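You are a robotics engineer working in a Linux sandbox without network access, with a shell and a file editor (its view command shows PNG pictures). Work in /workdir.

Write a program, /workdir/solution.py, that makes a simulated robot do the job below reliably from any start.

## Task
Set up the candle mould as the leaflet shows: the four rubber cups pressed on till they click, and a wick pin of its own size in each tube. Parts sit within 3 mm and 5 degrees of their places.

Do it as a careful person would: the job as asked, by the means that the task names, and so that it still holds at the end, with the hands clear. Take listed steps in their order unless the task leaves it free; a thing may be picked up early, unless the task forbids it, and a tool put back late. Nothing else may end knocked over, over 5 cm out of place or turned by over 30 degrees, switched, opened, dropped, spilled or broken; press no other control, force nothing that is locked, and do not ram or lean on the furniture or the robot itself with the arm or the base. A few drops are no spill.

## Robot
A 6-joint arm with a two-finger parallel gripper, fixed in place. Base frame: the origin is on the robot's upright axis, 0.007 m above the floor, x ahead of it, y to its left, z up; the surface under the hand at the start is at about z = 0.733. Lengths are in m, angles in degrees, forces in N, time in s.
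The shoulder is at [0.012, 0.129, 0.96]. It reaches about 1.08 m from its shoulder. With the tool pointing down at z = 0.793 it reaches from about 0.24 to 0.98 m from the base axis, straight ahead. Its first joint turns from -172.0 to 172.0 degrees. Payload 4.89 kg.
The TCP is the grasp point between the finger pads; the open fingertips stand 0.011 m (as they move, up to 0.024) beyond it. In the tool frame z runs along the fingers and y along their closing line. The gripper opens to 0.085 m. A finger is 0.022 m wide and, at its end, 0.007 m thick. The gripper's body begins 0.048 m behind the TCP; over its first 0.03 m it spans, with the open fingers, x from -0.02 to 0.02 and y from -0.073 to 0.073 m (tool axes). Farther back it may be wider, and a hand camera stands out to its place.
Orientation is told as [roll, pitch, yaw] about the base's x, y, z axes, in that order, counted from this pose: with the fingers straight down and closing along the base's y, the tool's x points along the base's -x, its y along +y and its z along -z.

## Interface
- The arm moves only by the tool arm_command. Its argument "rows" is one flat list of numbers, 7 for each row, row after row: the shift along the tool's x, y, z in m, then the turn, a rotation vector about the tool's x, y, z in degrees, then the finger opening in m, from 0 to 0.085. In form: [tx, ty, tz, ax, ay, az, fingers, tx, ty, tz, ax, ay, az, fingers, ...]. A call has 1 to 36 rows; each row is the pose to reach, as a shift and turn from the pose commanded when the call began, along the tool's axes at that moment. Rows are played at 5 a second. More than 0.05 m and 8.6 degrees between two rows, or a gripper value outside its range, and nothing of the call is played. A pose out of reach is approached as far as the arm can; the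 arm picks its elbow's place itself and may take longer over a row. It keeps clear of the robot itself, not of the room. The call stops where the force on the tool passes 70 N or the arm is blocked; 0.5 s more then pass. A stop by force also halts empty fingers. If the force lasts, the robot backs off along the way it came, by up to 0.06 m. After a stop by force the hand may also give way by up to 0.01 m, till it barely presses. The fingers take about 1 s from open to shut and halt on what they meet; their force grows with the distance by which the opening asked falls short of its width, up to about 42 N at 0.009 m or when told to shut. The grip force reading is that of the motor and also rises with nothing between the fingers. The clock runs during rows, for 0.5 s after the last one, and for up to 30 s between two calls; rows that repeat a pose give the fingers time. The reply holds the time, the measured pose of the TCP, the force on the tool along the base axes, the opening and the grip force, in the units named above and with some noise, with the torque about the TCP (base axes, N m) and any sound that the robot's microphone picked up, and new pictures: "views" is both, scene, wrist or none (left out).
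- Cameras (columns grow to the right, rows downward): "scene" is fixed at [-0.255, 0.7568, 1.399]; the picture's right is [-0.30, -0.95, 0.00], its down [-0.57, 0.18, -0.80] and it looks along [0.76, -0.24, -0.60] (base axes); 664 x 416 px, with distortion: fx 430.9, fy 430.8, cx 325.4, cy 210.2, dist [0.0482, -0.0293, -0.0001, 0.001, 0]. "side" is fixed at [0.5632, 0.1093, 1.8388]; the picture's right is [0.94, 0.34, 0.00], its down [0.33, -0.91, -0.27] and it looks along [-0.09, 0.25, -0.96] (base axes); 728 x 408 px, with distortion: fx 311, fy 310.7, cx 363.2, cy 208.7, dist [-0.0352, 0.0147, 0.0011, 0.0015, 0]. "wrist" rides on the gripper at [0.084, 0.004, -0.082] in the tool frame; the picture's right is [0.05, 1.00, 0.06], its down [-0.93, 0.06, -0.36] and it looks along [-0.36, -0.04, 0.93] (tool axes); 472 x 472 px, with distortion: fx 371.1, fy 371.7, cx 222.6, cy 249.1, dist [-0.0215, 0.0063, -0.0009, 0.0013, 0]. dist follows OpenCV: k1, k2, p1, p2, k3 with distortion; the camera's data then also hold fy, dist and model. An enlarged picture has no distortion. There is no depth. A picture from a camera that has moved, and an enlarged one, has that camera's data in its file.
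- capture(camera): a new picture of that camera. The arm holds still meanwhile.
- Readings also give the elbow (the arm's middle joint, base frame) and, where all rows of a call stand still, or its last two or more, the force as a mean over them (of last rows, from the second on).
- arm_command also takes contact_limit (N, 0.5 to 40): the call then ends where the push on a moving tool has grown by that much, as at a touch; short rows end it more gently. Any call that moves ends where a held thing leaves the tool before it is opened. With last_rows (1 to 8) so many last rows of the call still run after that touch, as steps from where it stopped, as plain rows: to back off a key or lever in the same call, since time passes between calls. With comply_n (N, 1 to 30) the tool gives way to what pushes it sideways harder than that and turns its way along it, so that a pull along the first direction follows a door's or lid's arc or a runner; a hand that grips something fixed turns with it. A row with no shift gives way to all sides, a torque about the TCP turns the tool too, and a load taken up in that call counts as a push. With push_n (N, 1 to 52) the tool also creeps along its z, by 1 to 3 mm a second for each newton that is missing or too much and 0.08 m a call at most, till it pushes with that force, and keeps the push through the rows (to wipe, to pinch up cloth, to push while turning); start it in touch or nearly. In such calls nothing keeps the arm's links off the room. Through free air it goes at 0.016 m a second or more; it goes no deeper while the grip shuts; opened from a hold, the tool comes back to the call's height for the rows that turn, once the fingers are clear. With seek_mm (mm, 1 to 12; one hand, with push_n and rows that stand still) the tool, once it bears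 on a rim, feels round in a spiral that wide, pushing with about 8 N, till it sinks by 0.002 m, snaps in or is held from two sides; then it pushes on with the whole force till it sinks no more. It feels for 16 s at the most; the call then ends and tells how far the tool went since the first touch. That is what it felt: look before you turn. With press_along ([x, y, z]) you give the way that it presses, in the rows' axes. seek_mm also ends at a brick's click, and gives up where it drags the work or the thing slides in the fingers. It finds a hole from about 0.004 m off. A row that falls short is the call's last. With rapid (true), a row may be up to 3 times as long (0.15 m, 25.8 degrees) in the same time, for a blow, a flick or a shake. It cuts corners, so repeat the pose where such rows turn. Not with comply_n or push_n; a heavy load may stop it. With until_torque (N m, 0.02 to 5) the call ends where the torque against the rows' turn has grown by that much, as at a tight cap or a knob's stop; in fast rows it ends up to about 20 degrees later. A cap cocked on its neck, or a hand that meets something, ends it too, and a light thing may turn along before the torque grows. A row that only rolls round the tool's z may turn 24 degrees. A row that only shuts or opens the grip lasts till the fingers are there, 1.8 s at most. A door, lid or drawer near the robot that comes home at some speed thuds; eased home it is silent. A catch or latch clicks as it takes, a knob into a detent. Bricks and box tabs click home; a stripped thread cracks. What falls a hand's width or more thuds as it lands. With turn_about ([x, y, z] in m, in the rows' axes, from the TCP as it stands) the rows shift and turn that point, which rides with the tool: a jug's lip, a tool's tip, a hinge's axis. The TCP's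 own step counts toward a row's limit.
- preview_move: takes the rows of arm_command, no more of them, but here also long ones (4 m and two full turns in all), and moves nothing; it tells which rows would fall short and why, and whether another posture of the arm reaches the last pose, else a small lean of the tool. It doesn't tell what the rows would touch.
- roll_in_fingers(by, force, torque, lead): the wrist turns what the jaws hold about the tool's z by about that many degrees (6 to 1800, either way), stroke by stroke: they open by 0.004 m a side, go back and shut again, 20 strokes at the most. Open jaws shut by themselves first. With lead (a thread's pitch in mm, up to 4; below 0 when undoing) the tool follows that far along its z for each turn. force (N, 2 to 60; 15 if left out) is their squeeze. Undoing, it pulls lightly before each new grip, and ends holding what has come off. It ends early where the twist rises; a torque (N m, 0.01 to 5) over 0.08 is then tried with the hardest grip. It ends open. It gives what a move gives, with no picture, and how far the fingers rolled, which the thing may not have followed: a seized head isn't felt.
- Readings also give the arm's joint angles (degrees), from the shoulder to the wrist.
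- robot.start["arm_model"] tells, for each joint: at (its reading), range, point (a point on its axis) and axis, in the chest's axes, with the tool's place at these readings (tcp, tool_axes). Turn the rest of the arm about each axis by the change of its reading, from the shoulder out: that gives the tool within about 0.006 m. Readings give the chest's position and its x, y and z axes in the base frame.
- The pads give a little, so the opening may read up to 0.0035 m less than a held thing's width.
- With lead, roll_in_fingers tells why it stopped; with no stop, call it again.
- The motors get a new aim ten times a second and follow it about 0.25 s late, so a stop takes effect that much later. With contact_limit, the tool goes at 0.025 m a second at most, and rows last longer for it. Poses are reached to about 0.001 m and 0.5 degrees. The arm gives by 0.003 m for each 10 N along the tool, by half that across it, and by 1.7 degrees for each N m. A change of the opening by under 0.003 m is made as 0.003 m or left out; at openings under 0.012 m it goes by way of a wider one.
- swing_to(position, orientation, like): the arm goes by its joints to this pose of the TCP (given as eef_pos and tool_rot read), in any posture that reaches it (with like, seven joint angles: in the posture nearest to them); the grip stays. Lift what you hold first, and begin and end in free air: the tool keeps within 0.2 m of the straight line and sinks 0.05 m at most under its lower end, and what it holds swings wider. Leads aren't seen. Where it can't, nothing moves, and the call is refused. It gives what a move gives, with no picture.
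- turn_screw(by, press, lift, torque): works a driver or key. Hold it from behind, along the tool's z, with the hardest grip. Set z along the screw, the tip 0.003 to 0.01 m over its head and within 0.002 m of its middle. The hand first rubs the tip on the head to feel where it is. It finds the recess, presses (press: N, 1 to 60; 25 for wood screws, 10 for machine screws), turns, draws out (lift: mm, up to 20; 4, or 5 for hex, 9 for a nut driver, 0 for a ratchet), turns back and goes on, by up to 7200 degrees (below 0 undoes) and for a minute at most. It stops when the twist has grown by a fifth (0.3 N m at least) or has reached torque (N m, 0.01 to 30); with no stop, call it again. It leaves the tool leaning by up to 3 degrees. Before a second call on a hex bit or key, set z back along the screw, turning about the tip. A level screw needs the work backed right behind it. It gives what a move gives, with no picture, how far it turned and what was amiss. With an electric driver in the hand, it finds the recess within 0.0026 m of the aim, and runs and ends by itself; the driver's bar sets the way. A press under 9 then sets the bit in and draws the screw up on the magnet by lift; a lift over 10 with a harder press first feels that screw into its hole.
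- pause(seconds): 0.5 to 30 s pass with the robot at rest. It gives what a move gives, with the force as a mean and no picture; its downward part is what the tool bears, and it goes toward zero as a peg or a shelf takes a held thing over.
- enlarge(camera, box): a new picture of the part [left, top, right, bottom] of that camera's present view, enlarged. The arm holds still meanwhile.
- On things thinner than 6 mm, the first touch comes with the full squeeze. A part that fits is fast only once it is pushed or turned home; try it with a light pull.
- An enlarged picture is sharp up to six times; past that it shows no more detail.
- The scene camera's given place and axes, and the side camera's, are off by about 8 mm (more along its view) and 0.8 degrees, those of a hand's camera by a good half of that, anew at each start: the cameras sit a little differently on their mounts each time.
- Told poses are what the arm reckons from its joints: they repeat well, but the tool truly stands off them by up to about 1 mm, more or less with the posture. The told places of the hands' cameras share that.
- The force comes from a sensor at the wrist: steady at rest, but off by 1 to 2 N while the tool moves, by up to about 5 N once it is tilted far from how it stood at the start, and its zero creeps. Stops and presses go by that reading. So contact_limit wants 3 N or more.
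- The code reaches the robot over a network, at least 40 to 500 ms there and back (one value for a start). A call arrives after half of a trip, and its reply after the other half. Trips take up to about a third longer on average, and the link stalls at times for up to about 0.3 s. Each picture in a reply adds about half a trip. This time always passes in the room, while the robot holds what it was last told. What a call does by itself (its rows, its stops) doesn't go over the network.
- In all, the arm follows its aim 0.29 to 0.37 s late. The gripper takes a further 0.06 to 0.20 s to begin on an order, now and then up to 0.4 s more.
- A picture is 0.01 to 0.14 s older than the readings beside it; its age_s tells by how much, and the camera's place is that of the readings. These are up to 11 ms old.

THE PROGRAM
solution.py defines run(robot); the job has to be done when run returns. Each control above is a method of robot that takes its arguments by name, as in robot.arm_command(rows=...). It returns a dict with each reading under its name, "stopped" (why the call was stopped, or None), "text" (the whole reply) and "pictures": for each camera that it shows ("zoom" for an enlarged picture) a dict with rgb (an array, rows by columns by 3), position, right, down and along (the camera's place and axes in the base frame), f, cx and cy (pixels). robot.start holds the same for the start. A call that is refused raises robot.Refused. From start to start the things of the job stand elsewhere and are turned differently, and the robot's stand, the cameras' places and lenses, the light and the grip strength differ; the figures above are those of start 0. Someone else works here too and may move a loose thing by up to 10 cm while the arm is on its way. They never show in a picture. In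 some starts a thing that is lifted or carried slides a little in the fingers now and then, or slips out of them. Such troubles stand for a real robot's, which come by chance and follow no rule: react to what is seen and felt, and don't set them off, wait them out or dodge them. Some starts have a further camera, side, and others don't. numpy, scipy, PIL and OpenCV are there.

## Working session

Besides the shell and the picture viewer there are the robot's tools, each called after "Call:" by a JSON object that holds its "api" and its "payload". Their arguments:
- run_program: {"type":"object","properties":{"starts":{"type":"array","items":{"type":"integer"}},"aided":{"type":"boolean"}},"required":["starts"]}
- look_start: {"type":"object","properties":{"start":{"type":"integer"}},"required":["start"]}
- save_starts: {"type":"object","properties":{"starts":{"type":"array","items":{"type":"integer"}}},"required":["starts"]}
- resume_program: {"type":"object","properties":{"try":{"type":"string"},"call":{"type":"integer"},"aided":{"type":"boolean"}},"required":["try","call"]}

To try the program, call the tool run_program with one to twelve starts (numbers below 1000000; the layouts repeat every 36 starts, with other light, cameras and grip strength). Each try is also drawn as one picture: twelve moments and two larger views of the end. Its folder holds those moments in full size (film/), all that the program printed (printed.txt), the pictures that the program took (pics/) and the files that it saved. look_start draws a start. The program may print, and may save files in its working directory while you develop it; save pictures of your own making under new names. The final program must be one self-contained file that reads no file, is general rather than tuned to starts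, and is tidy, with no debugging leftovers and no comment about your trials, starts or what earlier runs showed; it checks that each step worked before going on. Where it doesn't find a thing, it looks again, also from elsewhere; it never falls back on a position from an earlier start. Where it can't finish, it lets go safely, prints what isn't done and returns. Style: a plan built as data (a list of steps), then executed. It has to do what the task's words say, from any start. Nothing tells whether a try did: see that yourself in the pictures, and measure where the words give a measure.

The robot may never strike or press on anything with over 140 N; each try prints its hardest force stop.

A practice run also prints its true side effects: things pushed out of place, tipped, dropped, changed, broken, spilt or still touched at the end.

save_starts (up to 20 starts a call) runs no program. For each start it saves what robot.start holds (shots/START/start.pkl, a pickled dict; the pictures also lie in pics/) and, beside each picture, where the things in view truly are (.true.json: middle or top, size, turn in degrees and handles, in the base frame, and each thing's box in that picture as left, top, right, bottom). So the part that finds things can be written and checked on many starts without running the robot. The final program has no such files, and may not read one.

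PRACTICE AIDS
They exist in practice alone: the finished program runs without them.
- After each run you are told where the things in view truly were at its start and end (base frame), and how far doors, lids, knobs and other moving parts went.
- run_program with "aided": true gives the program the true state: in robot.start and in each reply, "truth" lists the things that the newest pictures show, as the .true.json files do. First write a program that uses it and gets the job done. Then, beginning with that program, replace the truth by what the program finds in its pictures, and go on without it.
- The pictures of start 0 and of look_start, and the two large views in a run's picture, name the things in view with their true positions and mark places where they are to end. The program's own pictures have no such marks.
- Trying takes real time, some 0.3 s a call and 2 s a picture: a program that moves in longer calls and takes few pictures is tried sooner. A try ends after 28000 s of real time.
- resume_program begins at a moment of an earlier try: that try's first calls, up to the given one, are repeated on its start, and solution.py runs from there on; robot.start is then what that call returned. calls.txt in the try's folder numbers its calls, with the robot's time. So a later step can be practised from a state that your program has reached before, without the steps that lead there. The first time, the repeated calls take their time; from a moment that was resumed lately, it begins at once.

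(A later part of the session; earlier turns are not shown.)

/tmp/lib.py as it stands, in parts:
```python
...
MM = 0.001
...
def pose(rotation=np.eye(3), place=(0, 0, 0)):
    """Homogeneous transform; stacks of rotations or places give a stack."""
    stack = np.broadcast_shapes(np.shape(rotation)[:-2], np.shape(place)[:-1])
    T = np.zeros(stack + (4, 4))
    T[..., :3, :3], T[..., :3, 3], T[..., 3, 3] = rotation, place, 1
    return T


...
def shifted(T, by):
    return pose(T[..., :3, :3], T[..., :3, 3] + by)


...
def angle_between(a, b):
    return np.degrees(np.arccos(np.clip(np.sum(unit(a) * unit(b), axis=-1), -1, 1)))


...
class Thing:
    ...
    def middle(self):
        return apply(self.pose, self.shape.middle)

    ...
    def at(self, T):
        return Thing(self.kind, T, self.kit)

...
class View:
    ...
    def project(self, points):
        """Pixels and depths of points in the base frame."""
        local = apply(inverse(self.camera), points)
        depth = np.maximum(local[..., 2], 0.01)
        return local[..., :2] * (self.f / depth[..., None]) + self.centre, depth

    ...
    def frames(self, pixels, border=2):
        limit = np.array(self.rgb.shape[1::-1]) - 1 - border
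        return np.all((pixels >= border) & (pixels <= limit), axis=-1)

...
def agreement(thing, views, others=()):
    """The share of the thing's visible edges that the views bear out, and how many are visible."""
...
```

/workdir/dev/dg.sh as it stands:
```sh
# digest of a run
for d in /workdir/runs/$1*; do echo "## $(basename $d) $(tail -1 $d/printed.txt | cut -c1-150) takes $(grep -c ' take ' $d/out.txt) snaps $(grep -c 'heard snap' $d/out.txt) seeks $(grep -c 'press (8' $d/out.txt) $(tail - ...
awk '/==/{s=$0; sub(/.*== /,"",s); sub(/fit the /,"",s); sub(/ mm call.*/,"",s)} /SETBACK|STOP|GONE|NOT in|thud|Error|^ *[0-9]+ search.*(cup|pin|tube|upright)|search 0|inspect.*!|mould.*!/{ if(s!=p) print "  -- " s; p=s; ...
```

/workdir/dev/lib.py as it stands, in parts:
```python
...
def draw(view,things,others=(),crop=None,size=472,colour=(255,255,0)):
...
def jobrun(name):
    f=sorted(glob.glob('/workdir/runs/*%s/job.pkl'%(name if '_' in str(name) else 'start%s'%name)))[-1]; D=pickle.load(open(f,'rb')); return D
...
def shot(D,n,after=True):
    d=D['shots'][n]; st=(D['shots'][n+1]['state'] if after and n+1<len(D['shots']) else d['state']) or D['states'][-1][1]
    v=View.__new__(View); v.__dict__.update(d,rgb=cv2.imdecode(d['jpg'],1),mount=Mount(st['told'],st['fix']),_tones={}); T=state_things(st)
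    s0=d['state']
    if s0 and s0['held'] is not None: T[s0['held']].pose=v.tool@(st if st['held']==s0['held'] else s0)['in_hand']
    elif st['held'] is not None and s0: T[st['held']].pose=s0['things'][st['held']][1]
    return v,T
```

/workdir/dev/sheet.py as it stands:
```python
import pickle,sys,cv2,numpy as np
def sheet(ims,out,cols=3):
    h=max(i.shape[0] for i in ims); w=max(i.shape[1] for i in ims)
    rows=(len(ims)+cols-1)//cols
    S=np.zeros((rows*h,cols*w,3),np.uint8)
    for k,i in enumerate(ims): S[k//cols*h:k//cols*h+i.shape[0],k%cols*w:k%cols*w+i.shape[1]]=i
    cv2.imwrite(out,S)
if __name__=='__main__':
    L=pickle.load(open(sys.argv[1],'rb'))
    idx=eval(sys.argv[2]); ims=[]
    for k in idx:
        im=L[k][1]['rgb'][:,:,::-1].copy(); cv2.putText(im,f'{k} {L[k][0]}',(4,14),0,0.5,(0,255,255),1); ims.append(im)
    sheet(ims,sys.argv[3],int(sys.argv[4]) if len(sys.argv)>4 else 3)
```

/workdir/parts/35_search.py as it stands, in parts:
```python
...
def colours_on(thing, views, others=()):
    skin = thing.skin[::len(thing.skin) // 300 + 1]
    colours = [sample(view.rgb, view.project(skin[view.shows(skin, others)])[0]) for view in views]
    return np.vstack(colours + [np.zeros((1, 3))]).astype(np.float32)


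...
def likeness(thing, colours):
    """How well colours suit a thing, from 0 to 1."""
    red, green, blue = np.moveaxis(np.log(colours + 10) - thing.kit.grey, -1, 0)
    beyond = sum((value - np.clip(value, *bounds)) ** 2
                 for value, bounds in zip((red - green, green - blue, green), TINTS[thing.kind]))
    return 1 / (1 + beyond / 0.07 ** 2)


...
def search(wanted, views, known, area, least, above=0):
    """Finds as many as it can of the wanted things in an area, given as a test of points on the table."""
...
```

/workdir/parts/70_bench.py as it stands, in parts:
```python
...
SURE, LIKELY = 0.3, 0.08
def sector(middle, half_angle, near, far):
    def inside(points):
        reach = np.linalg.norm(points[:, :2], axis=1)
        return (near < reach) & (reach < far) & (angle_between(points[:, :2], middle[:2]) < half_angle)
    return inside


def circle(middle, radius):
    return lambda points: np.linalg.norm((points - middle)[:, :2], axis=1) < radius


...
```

Call:
{"api": "run_program", "payload": {"starts": [52,53,54,55,56,74]}}

```text
start 52: the program did not end by itself; ended at 124 s after 80 calls; force stops 0; side effects: cm cup1 is still touched; picture: runs/019_start52/film.png
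truly, at the start (base frame, m): candle mould base middle [0.571, 0.393, 0.764], turned -132.0 degrees; oak upright middle [0.321, 0.747, 0.807], turned 132.0 degrees; oak upright middle [0.407, 0.65, 0.807], turned 132.0 degrees; holed rail middle [0.419, 0.746, 0.769], turned -48.0 degrees; slim pewter tube middle [0.657, 0.17, 0.761], turned 140.0 degrees; slim wick pin middle [0.773, 0.265, 0.771], turned -128.0 degrees; stout pewter tube middle [1.001, 0.173, 0.801], turned 16.0 degrees; stout wick pin middle [0.729, 0.091, 0.768], turned -106.0 degrees; stout pewter tube middle [0.771, 0.025, 0.801], turned -9.0 degrees; stout wick pin middle [0.937, 0.099, 0.76], turned -32.0 degrees; slim pewter tube middle [0.628, 0.253, 0.761], turned -140.0 degrees; slim wick pin middle [0.726, 0.313, 0.771], turned -124.0 degrees; rubber cup middle [0.185, 0.68, 0.757], turned 28.0 degrees; rubber cup middle [0.402, 0.597, 0.764], turned -119.0 degrees; rubber cup middle [0.376, 0.548, 0.764], turned 113.0 degrees; rubber cup middle [0.502, 0.611, 0.757], turned -48.0 degrees
truly, at the end (base frame, m): candle mould base middle [0.571, 0.393, 0.764], turned -132.0 degrees; oak upright middle [0.321, 0.747, 0.807], turned 132.0 degrees; oak upright middle [0.407, 0.65, 0.807], turned 132.0 degrees; holed rail middle [0.419, 0.746, 0.769], turned -48.0 degrees; slim pewter tube middle [0.657, 0.17, 0.761], turned 140.0 degrees; slim wick pin middle [0.773, 0.265, 0.771], turned -128.0 degrees; stout pewter tube middle [1.001, 0.173, 0.801], turned 16.0 degrees; stout wick pin middle [0.729, 0.091, 0.768], turned -106.0 degrees; stout pewter tube middle [0.771, 0.025, 0.801], turned -9.0 degrees; stout wick pin middle [0.937, 0.099, 0.76], turned -32.0 degrees; slim pewter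 tube middle [0.628, 0.253, 0.761], turned -140.0 degrees; slim wick pin middle [0.726, 0.313, 0.771], turned -124.0 degrees; rubber cup middle [0.185, 0.68, 0.757], turned 28.0 degrees; rubber cup middle [0.403, 0.597, 0.809], turned -119.0 degrees; rubber cup middle [0.376, 0.548, 0.764], turned 113.0 degrees; rubber cup middle [0.502, 0.611, 0.757], turned -48.0 degrees

start 53: the program ran to its end; ended at 1901 s after 1948 calls; force stops 0; side effects: none; picture: runs/019_start53/film.png
truly, at the start (base frame, m): candle mould base middle [0.601, 0.48, 0.756], turned 54.0 degrees; oak upright middle [0.32, 0.819, 0.8], turned 131.0 degrees; oak upright middle [0.405, 0.719, 0.8], turned 132.0 degrees; holed rail middle [0.418, 0.817, 0.761], turned -49.0 degrees; slim pewter tube middle [0.625, 0.262, 0.752], turned 127.0 degrees; slim wick pin middle [0.743, 0.539, 0.755], turned 177.0 degrees; stout pewter tube middle [0.855, 0.162, 0.793], turned -176.0 degrees; stout wick pin middle [0.683, 0.153, 0.752], turned -31.0 degrees; stout pewter tube middle [0.974, 0.27, 0.793], turned 110.0 degrees; stout wick pin middle [0.738, 0.106, 0.752], turned -30.0 degrees; slim pewter tube middle [0.789, 0.349, 0.801], turned -31.0 degrees; slim wick pin middle [0.762, 0.273, 0.778], turned 166.0 degrees; rubber cup middle [0.226, 0.716, 0.748], turned -62.0 degrees; rubber cup middle [0.327, 0.745, 0.756], turned -117.0 degrees; rubber cup middle [0.455, 0.693, 0.756], turned 135.0 degrees; rubber cup middle [0.373, 0.771, 0.756], turned 103.0 degrees
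truly, at the end (base frame, m): candle mould base middle [0.601, 0.48, 0.756], turned 54.0 degrees; oak upright middle [0.534, 0.387, 0.803], turned -36.0 degrees; oak upright middle [0.474, 0.748, 0.773], turned 138.0 degrees; holed rail middle [0.418, 0.817, 0.761], turned -49.0 degrees; slim pewter tube middle [0.625, 0.262, 0.752], turned 127.0 degrees; slim wick pin middle [0.439, 0.514, 0.749], turned 40.0 degrees; stout pewter tube middle [0.855, 0.162, 0.793], turned -176.0 degrees; stout wick pin middle [0.683, 0.153, 0.752], turned -31.0 degrees; stout pewter tube middle [0.974, 0.27, 0.793], turned 110.0 degrees; stout wick pin middle [0.738, 0.106, 0.752], turned -30.0 degrees; slim pewter tube middle [0.789, 0.349, 0.801], turned -31.0 degrees; slim wick pin middle [0.762, 0.273, 0.778], turned 166.0 degrees; rubber cup middle [0.556, 0.419, 0.759], turned 93.0 degrees; rubber cup middle [0.585, 0.458, 0.759], turned 168.0 degrees; rubber cup middle [0.645, 0.542, 0.759], turned 166.0 degrees; rubber cup middle [0.617, 0.502, 0.759], turned 44.0 degrees
Stopped, as the arm was stopped on its way. Not done: fit the upright at +122 mm; fit the rail at +0 mm; fit the stout tube at -29 mm; fit the stout tube at +29 mm; fit the slim tube at -81 mm; fit the slim tube at +81 mm; fit the stout pin at -29 mm; fit the stout pin at +29 mm; fit the slim pin at -81 mm; fit the slim pin at +81 mm; check the finished mould.

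start 54: the program ran to its end; ended at 995 s after 554 calls; force stops 0; side effects: none; picture: runs/019_start54/film.png
truly, at the start (base frame, m): candle mould base middle [0.46, 0.552, 0.761], turned -109.0 degrees; oak upright middle [0.124, 0.856, 0.805], turned 139.0 degrees; oak upright middle [0.246, 0.783, 0.805], turned 142.0 degrees; holed rail middle [0.24, 0.881, 0.767], turned -38.0 degrees; slim pewter tube middle [0.55, 0.389, 0.759], turned 152.0 degrees; slim wick pin middle [0.657, 0.568, 0.761], turned 82.0 degrees; stout pewter tube middle [0.68, 0.258, 0.799], turned 164.0 degrees; stout wick pin middle [0.869, 0.367, 0.757], turned -102.0 degrees; stout pewter tube middle [0.782, 0.215, 0.799], turned -51.0 degrees; stout wick pin middle [0.728, 0.39, 0.765], turned 69.0 degrees; slim pewter tube middle [0.614, 0.487, 0.764], turned -119.0 degrees; slim wick pin middle [0.643, 0.349, 0.761], turned 68.0 degrees; rubber cup middle [0.004, 0.828, 0.754], turned -29.0 degrees; rubber cup middle [0.112, 0.787, 0.761], turned -50.0 degrees; rubber cup middle [0.245, 0.648, 0.754], turned -120.0 degrees; rubber cup middle [0.291, 0.688, 0.754], turned 135.0 degrees
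truly, at the end (base frame, m): candle mould base middle [0.46, 0.552, 0.761], turned -109.0 degrees; oak upright middle [0.498, 0.66, 0.809], turned 160.0 degrees; oak upright middle [0.422, 0.444, 0.809], turned 161.0 degrees; holed rail middle [0.46, 0.552, 0.847], turned 71.0 degrees; slim pewter tube middle [0.485, 0.624, 0.819], turned 24.0 degrees; slim wick pin middle [0.486, 0.624, 0.863], turned 53.0 degrees; stout pewter tube middle [0.47, 0.578, 0.819], turned 14.0 degrees; stout wick pin middle [0.47, 0.579, 0.863], turned -93.0 degrees; stout pewter tube middle [0.452, 0.527, 0.819], turned -161.0 degrees; stout wick pin middle [0.452, 0.527, 0.863], turned 127.0 degrees; slim pewter tube middle [0.436, 0.481, 0.819], turned -154.0 degrees; slim wick pin middle [0.436, 0.481, 0.863], turned -6.0 degrees; rubber cup middle [0.435, 0.48, 0.765], turned 55.0 degrees; rubber cup middle [0.451, 0.526, 0.765], turned -4.0 degrees; rubber cup middle [0.485, 0.623, 0.765], turned 23.0 degrees; rubber cup middle [0.469, 0.577, 0.765], turned -129.0 degrees
The candle mould is set up.

start 55: the program ran to its end; ended at 971 s after 529 calls; force stops 0; side effects: none; picture: runs/019_start55/film.png
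truly, at the start (base frame, m): candle mould base middle [0.666, 0.442, 0.763], turned 51.0 degrees; oak upright middle [0.33, 0.73, 0.809], turned 134.0 degrees; oak upright middle [0.415, 0.609, 0.809], turned 135.0 degrees; holed rail middle [0.433, 0.734, 0.769], turned -46.0 degrees; slim pewter tube middle [0.637, 0.277, 0.759], turned 17.0 degrees; slim wick pin middle [0.742, 0.208, 0.787], turned 170.0 degrees; stout pewter tube middle [0.993, 0.212, 0.802], turned 125.0 degrees; stout wick pin middle [0.853, 0.177, 0.77], turned 179.0 degrees; stout pewter tube middle [0.937, 0.091, 0.802], turned 120.0 degrees; stout wick pin middle [0.764, 0.109, 0.759], turned -147.0 degrees; slim pewter tube middle [0.71, 0.15, 0.759], turned -123.0 degrees; slim wick pin middle [0.731, 0.389, 0.762], turned 46.0 degrees; rubber cup middle [0.272, 0.599, 0.755], turned 94.0 degrees; rubber cup middle [0.471, 0.56, 0.755], turned -14.0 degrees; rubber cup middle [0.382, 0.673, 0.763], turned 150.0 degrees; rubber cup middle [0.401, 0.53, 0.763], turned 82.0 degrees
truly, at the end (base frame, m): candle mould base middle [0.666, 0.442, 0.763], turned 51.0 degrees; oak upright middle [0.741, 0.535, 0.813], turned -39.0 degrees; oak upright middle [0.591, 0.348, 0.813], turned -39.0 degrees; holed rail middle [0.666, 0.441, 0.853], turned -129.0 degrees; slim pewter tube middle [0.616, 0.379, 0.824], turned 107.0 degrees; slim wick pin middle [0.616, 0.379, 0.869], turned -45.0 degrees; stout pewter tube middle [0.685, 0.463, 0.824], turned -137.0 degrees; stout wick pin middle [0.685, 0.463, 0.869], turned 117.0 degrees; stout pewter tube middle [0.648, 0.42, 0.824], turned -9.0 degrees; stout wick pin middle [0.648, 0.42, 0.869], turned 146.0 degrees; slim pewter tube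 middle [0.716, 0.503, 0.824], turned 166.0 degrees; slim wick pin middle [0.716, 0.502, 0.869], turned 153.0 degrees; rubber cup middle [0.648, 0.419, 0.767], turned -127.0 degrees; rubber cup middle [0.684, 0.464, 0.767], turned 37.0 degrees; rubber cup middle [0.716, 0.504, 0.767], turned -98.0 degrees; rubber cup middle [0.616, 0.379, 0.767], turned 20.0 degrees
The candle mould is set up.

start 56: the program ran to its end; ended at 1030 s after 560 calls; force stops 0; side effects: none; picture: runs/019_start56/film.png
truly, at the start (base frame, m): candle mould base middle [0.658, 0.31, 0.745], turned 22.0 degrees; oak upright middle [0.418, 0.677, 0.789], turned -53.0 degrees; oak upright middle [0.499, 0.574, 0.789], turned 128.0 degrees; holed rail middle [0.516, 0.671, 0.751], turned -52.0 degrees; slim pewter tube middle [0.875, 0.319, 0.742], turned 80.0 degrees; slim wick pin middle [0.749, 0.037, 0.745], turned 166.0 degrees; stout pewter tube middle [0.971, 0.036, 0.783], turned -43.0 degrees; stout wick pin middle [0.831, -0.066, 0.741], turned 36.0 degrees; stout pewter tube middle [1.016, 0.102, 0.783], turned 63.0 degrees; stout wick pin middle [0.825, 0.003, 0.742], turned -94.0 degrees; slim pewter tube middle [0.727, 0.099, 0.743], turned 97.0 degrees; slim wick pin middle [0.721, 0.279, 0.745], turned -47.0 degrees; rubber cup middle [0.296, 0.61, 0.738], turned 136.0 degrees; rubber cup middle [0.516, 0.521, 0.745], turned -49.0 degrees; rubber cup middle [0.451, 0.487, 0.745], turned -53.0 degrees; rubber cup middle [0.475, 0.626, 0.745], turned -18.0 degrees
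truly, at the end (base frame, m): candle mould base middle [0.658, 0.31, 0.745], turned 22.0 degrees; oak upright middle [0.553, 0.267, 0.793], turned -68.0 degrees; oak upright middle [0.763, 0.353, 0.793], turned 112.0 degrees; holed rail middle [0.658, 0.31, 0.831], turned -158.0 degrees; slim pewter tube middle [0.589, 0.282, 0.803], turned -108.0 degrees; slim wick pin middle [0.728, 0.339, 0.846], turned -125.0 degrees; stout pewter tube middle [0.634, 0.3, 0.803], turned 130.0 degrees; stout wick pin middle [0.634, 0.3, 0.846], turned 45.0 degrees; stout pewter tube middle [0.683, 0.32, 0.803], turned -115.0 degrees; stout wick pin middle [0.683, 0.321, 0.846], turned 23.0 degrees; slim pewter tube middle [0.728, 0.339, 0.803], turned 154.0 degrees; slim wick pin middle [0.589, 0.282, 0.846], turned -89.0 degrees; rubber cup middle [0.633, 0.3, 0.749], turned 144.0 degrees; rubber cup middle [0.683, 0.321, 0.749], turned -152.0 degrees; rubber cup middle [0.588, 0.282, 0.749], turned -63.0 degrees; rubber cup middle [0.728, 0.339, 0.749], turned -105.0 degrees
The candle mould is set up.

start 74: the program ran to its end; ended at 1230 s after 624 calls; force stops 0; side effects: none; picture: runs/019_start74/film.png
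truly, at the start (base frame, m): candle mould base middle [0.674, 0.549, 0.758], turned 59.0 degrees; oak upright middle [0.286, 0.772, 0.802], turned 140.0 degrees; oak upright middle [0.384, 0.685, 0.802], turned 138.0 degrees; holed rail middle [0.383, 0.783, 0.763], turned -42.0 degrees; slim pewter tube middle [0.773, 0.335, 0.762], turned -133.0 degrees; slim wick pin middle [0.647, 0.413, 0.757], turned 95.0 degrees; stout pewter tube middle [0.908, 0.099, 0.795], turned 160.0 degrees; stout wick pin middle [0.807, 0.122, 0.754], turned -122.0 degrees; stout pewter tube middle [1.036, 0.261, 0.795], turned -49.0 degrees; stout wick pin middle [0.763, 0.174, 0.754], turned 93.0 degrees; slim pewter tube middle [0.632, 0.272, 0.754], turned 45.0 degrees; slim wick pin middle [0.735, 0.274, 0.764], turned -133.0 degrees; rubber cup middle [0.389, 0.882, 0.75], turned 130.0 degrees; rubber cup middle [0.355, 0.556, 0.75], turned 24.0 degrees; rubber cup middle [0.359, 0.644, 0.758], turned 60.0 degrees; rubber cup middle [0.326, 0.739, 0.758], turned -57.0 degrees
truly, at the end (base frame, m): candle mould base middle [0.674, 0.549, 0.758], turned 59.0 degrees; oak upright middle [0.733, 0.646, 0.805], turned 149.0 degrees; oak upright middle [0.614, 0.452, 0.805], turned 149.0 degrees; holed rail middle [0.674, 0.549, 0.844], turned 59.0 degrees; slim pewter tube middle [0.714, 0.614, 0.816], turned 165.0 degrees; slim wick pin middle [0.634, 0.484, 0.859], turned -10.0 degrees; stout pewter tube middle [0.66, 0.526, 0.816], turned 124.0 degrees; stout wick pin middle [0.66, 0.525, 0.859], turned -155.0 degrees; stout pewter tube middle [0.688, 0.572, 0.816], turned 38.0 degrees; stout wick pin middle [0.688, 0.572, 0.859], turned 25.0 degrees; slim pewter tube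 middle [0.634, 0.484, 0.816], turned -106.0 degrees; slim wick pin middle [0.714, 0.614, 0.859], turned -101.0 degrees; rubber cup middle [0.713, 0.614, 0.761], turned 131.0 degrees; rubber cup middle [0.659, 0.526, 0.761], turned 162.0 degrees; rubber cup middle [0.634, 0.484, 0.761], turned 25.0 degrees; rubber cup middle [0.688, 0.572, 0.761], turned 4.0 degrees
The candle mould is set up.
```

```bash
cd /workdir; bash dev/dg.sh 019
```

```text
## 019_start52  takes 1 snaps 0 seeks 0  101   lower short 0.1 
## 019_start53 Stopped, as the arm was stopped on its way. Not done: fit the upright at +122 mm; fit the rail at +0 mm; fit the stout tube at -29 mm; fit the stout t takes 7 snaps 4 seeks 0 1901 END cpu 499
  -- upright at +122
 482   STOP row 5: the held thing left the tool
 484 SETBACK the upright didn't get to its place  call 252
 492 inspect upright[0.523 0.672 0.795]/4 [1.4 1.6 2.8] v67:0.02/122! 
 506 search 0/1 2s
 558 search 1/1 11s upright[0.275 1.06 0.791]/1:0.21
 580 inspect upright[0.278 1.062 0.792]/3 [3.9 1.7 1.3] v89:0.50/160 v90:0.12/215! 
 592 search 0/1 2s
 642 search 1/1 11s upright[0.267 1.054 0.793]/3:0.10
 661 inspect upright[0.269 1.051 0.795]/5 [1.3 -2.2 1.7] v111:0.51/152 v112:0.15/225! 
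 674 search 0/1 2s
 724 search 1/1 11s upright[0.276 1.061 0.792]/2:0.13
 744 inspect upright[0.279 1.061 0.791]/4 [3 0.3 -1.1] v133:0.50/155 v134:0.12/214! 
 756 search 0/1 2s
 806 search 1/1 11s upright[0.279 1.063 0.792]/1:0.22
 825 inspect upright[0.282 1.064 0.79]/4 [3.2 0.6 -1.4] v155:0.52/158 v156:0.12/214! 
 837 search 0/1 2s
 887 search 1/1 11s upright[0.261 1.048 0.793]/5:0.10
 913 inspect upright[0.262 1.046 0.794]/6 [1.8 -1.4 0.8] v177:0.48/149 v178:0.16/216! 
 924 search 0/1 2s
 974 search 1/1 12s upright[0.258 1.045 0.793]/2:0.10
1001 inspect upright[0.26 1.044 0.795]/3 [1.9 -1.3 1.5] v199:0.51/159 v200:0.24/215! 
1008 SETBACK the arm was stopped on its way  call 891
1061 search 1/1 12s upright[0.314 1.094 0.793]/3:0.08
1080 inspect upright[0.315 1.094 0.793]/2 [0.3 -0.1 -0.1] v219:0.26/183! 
## 019_start54 The candle mould is set up. takes 20 snaps 4 seeks 2  995 END cpu 225
  -- find the base and the parts call 0
  58 search 14/14 24s stout pin[0.728 0.39 0.764]/68:0.30
## 019_start55 The candle mould is set up. takes 18 snaps 4 seeks 3  971 END cpu 208
  -- cup at -81
 202   STOP row 4: the held thing left the tool
## 019_start56 The candle mould is set up. takes 20 snaps 4 seeks 1 1029 END cpu 224
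## 019_start74 The candle mould is set up. takes 21 snaps 4 seeks 7 1228 END cpu 225
  -- slim tube at -81
 769 SETBACK the slim tube is no longer where it was v94:0.27/181! call 373
 775 inspect slim tube[0.633 0.273 0.748]/88 [-0.6 0.3 -4] v95:0.38/173! 
 789 search 1/1 3s slim tube[0.631 0.272 0.753]/87:1.09
  -- slim tube at +81
 894   STOP row 3: the held thing left the tool
 895 SETBACK the slim tube didn't get to its place  call 444
 903 inspect slim tube[0.547 0.603 0.762]/95 [0.7 -2.5 8.9] v117:0.13/143! 
 917 search 1/1 2s slim tube[0.532 0.617 0.754]/86:1.24
  -- slim pin at -81
1107   NOT in place slim pin -81 [-0.4 1.2 2.5][0 0 0]  
```

```bash
cd /workdir && cat runs/019_start52/printed.txt; tail -3 runs/019_start52/calls.txt; cat runs/019_start52/out.txt; ls -la runs/019_start52; free -m; cat /sys/fs/cgroup/memory.events /sys/fs/cgroup/memory.max /sys/fs/cgroup/memory.peak 2>/dev/null; df -h /workdir | tail -1; du -sh runs; grep -B8 -A3 "STOP row 5" runs/019_start53/out.txt | cut -c1-150; grep -A40 "^1008" runs/019_start53/out.txt | grep -c SETBACK
```

```text
78 104.0 s arm_command
79 114.2 s arm_command
80 123.8 s enlarge
   0 == find the base and the parts call 0
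  21 search 1/1 2s leaflet[0.7 0.864 0.874]/60:1.65
  36 search 1/1 4s rail[0.418 0.746 0.768]/1:2.13
  36 search 1/1 2s rack[0.782 0.248 0.77]/1:2.04
  36 search 1/1 2s tray[0.363 0.697 0.759]/1:0.81
  62 search 14/14 23s
  62 == move parts away that lie on or against the base call 70
  62 == fit the cup at -81 mm call 70
  95 inspect cup[0.402 0.598 0.764]/0 [0.2 0.3 0.4] v14:0.90/81 v15:0.92/107 
  95 take cost 0.1 hold 0 tilt 0>0 open +22 call 74
 101   lower short 0.1 
total 1792
drwxr-xr-x  4 agent agent    4096 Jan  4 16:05 .
drwxr-xr-x 41 agent agent    4096 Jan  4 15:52 ..
-rw-r--r--  1 agent agent    1500 Jan  1  1970 calls.txt
drwxr-xr-x  2 agent agent    4096 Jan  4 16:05 film
-rw-r--r--  1 agent agent 1711068 Jan  1  1970 film.png
-rw-r--r--  1 agent agent     522 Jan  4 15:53 out.txt
drwxr-xr-x  2 agent agent    4096 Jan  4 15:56 pics
-rw-r--r--  1 agent agent       0 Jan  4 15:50 printed.txt
-rw-r--r--  1 agent agent   97677 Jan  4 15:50 solution.py
               total        used        free      shared  buff/cache   available
Mem:            3987         363        3492          13         357        3623
Swap:              0           0           0
/dev/vda        252G  4.0G   78G   5% /
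2.3G	runs
 460   mould [0.3 0.3 0.6] v61:0.83/444 
 460 inspect upright[0.535 0.388 0.803]/0 [0.5 0.3 -0.1] v60:0.83/92 v61:0.74/170 
 460   in_place upright -122 [0.2 -0.5 -0.7][0 0 0.3]  
 460 == fit the upright at +122 mm call 240
 469 inspect upright[0.405 0.72 0.799]/0 [0.2 -0.1 -0.5] v62:0.78/92 v63:0.73/180 
 469 take cost 0.1 hold 0 tilt 0>0 open +22 call 244
 477   lower short 0.5 
 482   held [0 -0.1] 0.0 w0.5/29N v64:0.79/108 v65:0.80/90 
 482   STOP row 5: the held thing left the tool
 484   held [0 0] 0.0 w-8.8/0N  
 484 SETBACK the upright didn't get to its place  call 252
 492 inspect upright[0.523 0.672 0.795]/4 [1.4 1.6 2.8] v67:0.02/122! 
2
```

View /workdir/runs/019_start53/film.png

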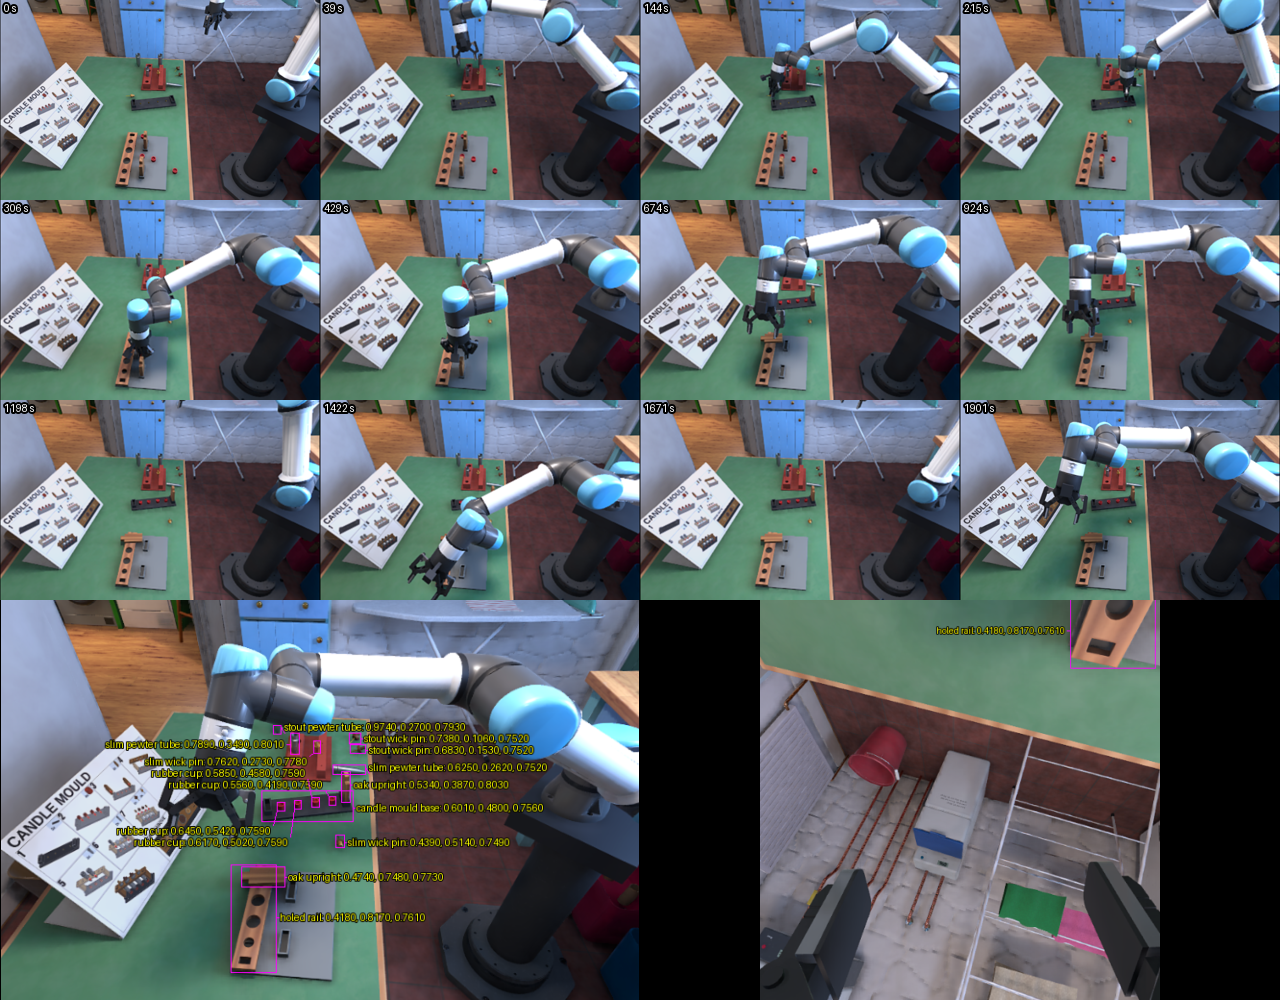

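```bash
cd /workdir && (dmesg 2>/dev/null | grep -i -E "oom|killed" | tail -3); cat > dev/t14.py <<'E'
exec(open('dev/lib.py').read())
import resource
D=jobrun(sys.argv[1]); ns=eval(sys.argv[2]); kind=sys.argv[3]; true=np.array(eval(sys.argv[4]))
V=[shot(D,n,False)[0] for n in ns]; T=shot(D,ns[-1],False)[1]; kit=T[0].kit; del D
_p=proposals
def proposals(*a):
    r=_p(*a)
    for s,g in r: print('  prop %.2f'%s,g.middle.round(3),'%.0f'%angle_between(g.axis,Z),'d=%.0f'%(np.linalg.norm(g.middle-true)/MM))
    global G; G=r
    return r
t0=time.time(); area=circle(true,.22) if len(V)<5 else sector(T[0].middle,70,.35,1.2)
r=search([Thing(kind,pose(),kit)],V,T,area,LIKELY)
print('%.0fs'%(time.time()-t0),[(g.middle.round(3),round(g.merit,2)) for g in r],resource.getrusage(0).ru_maxrss/1e3)
for s,g in G: print('  fit',g.middle.round(3),'%.0f'%angle_between(g.axis,Z),'d=%.0f'%(np.linalg.norm(g.middle-true)/MM),'%.2f/%.0f'%agreement(g,V,T),'tint %.2f'%likeness(g,colours_on(g,V,T)).mean())
g=min((g for s,g in G),key=lambda g:np.linalg.norm(g.middle-true)); c=g.at(shifted(g.pose,true-g.middle))
sheet([draw(v,[g]+T,T+[g],crop=c,size=300) for v in V if v.frames(v.project(true)[0])][:5],'v/x.png',5)
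E
python dev/t14.py 019_start53 "[68,69,70]" upright "[.474,.748,.773]"
```

```text
  prop 0.19 [0.469 0.721 0.819] 0 d=54
  prop 0.18 [0.454 0.747 0.8  ] 0 d=34
  prop 0.18 [0.349 0.886 0.8  ] 0 d=189
  prop 0.17 [0.505 0.759 0.792] 0 d=38
  prop 0.16 [0.356 0.87  0.819] 0 d=176
  prop 0.16 [0.505 0.738 0.819] 0 d=56
  prop 0.15 [0.494 0.772 0.747] 90 d=40
2s [] 298.088
  fit [0.468 0.721 0.818] 3 d=53 0.15/416 tint 0.76
  fit [0.454 0.748 0.798] 2 d=31 0.11/362 tint 0.74
  fit [0.348 0.888 0.801] 6 d=191 0.09/82 tint 0.59
  fit [0.504 0.76  0.789] 2 d=36 0.12/347 tint 0.60
  fit [0.356 0.87  0.82 ] 3 d=176 0.12/237 tint 0.62
  fit [0.504 0.737 0.817] 1 d=54 0.14/374 tint 0.50
  fit [0.491 0.769 0.748] 86 d=37 0.27/257 tint 0.61
```

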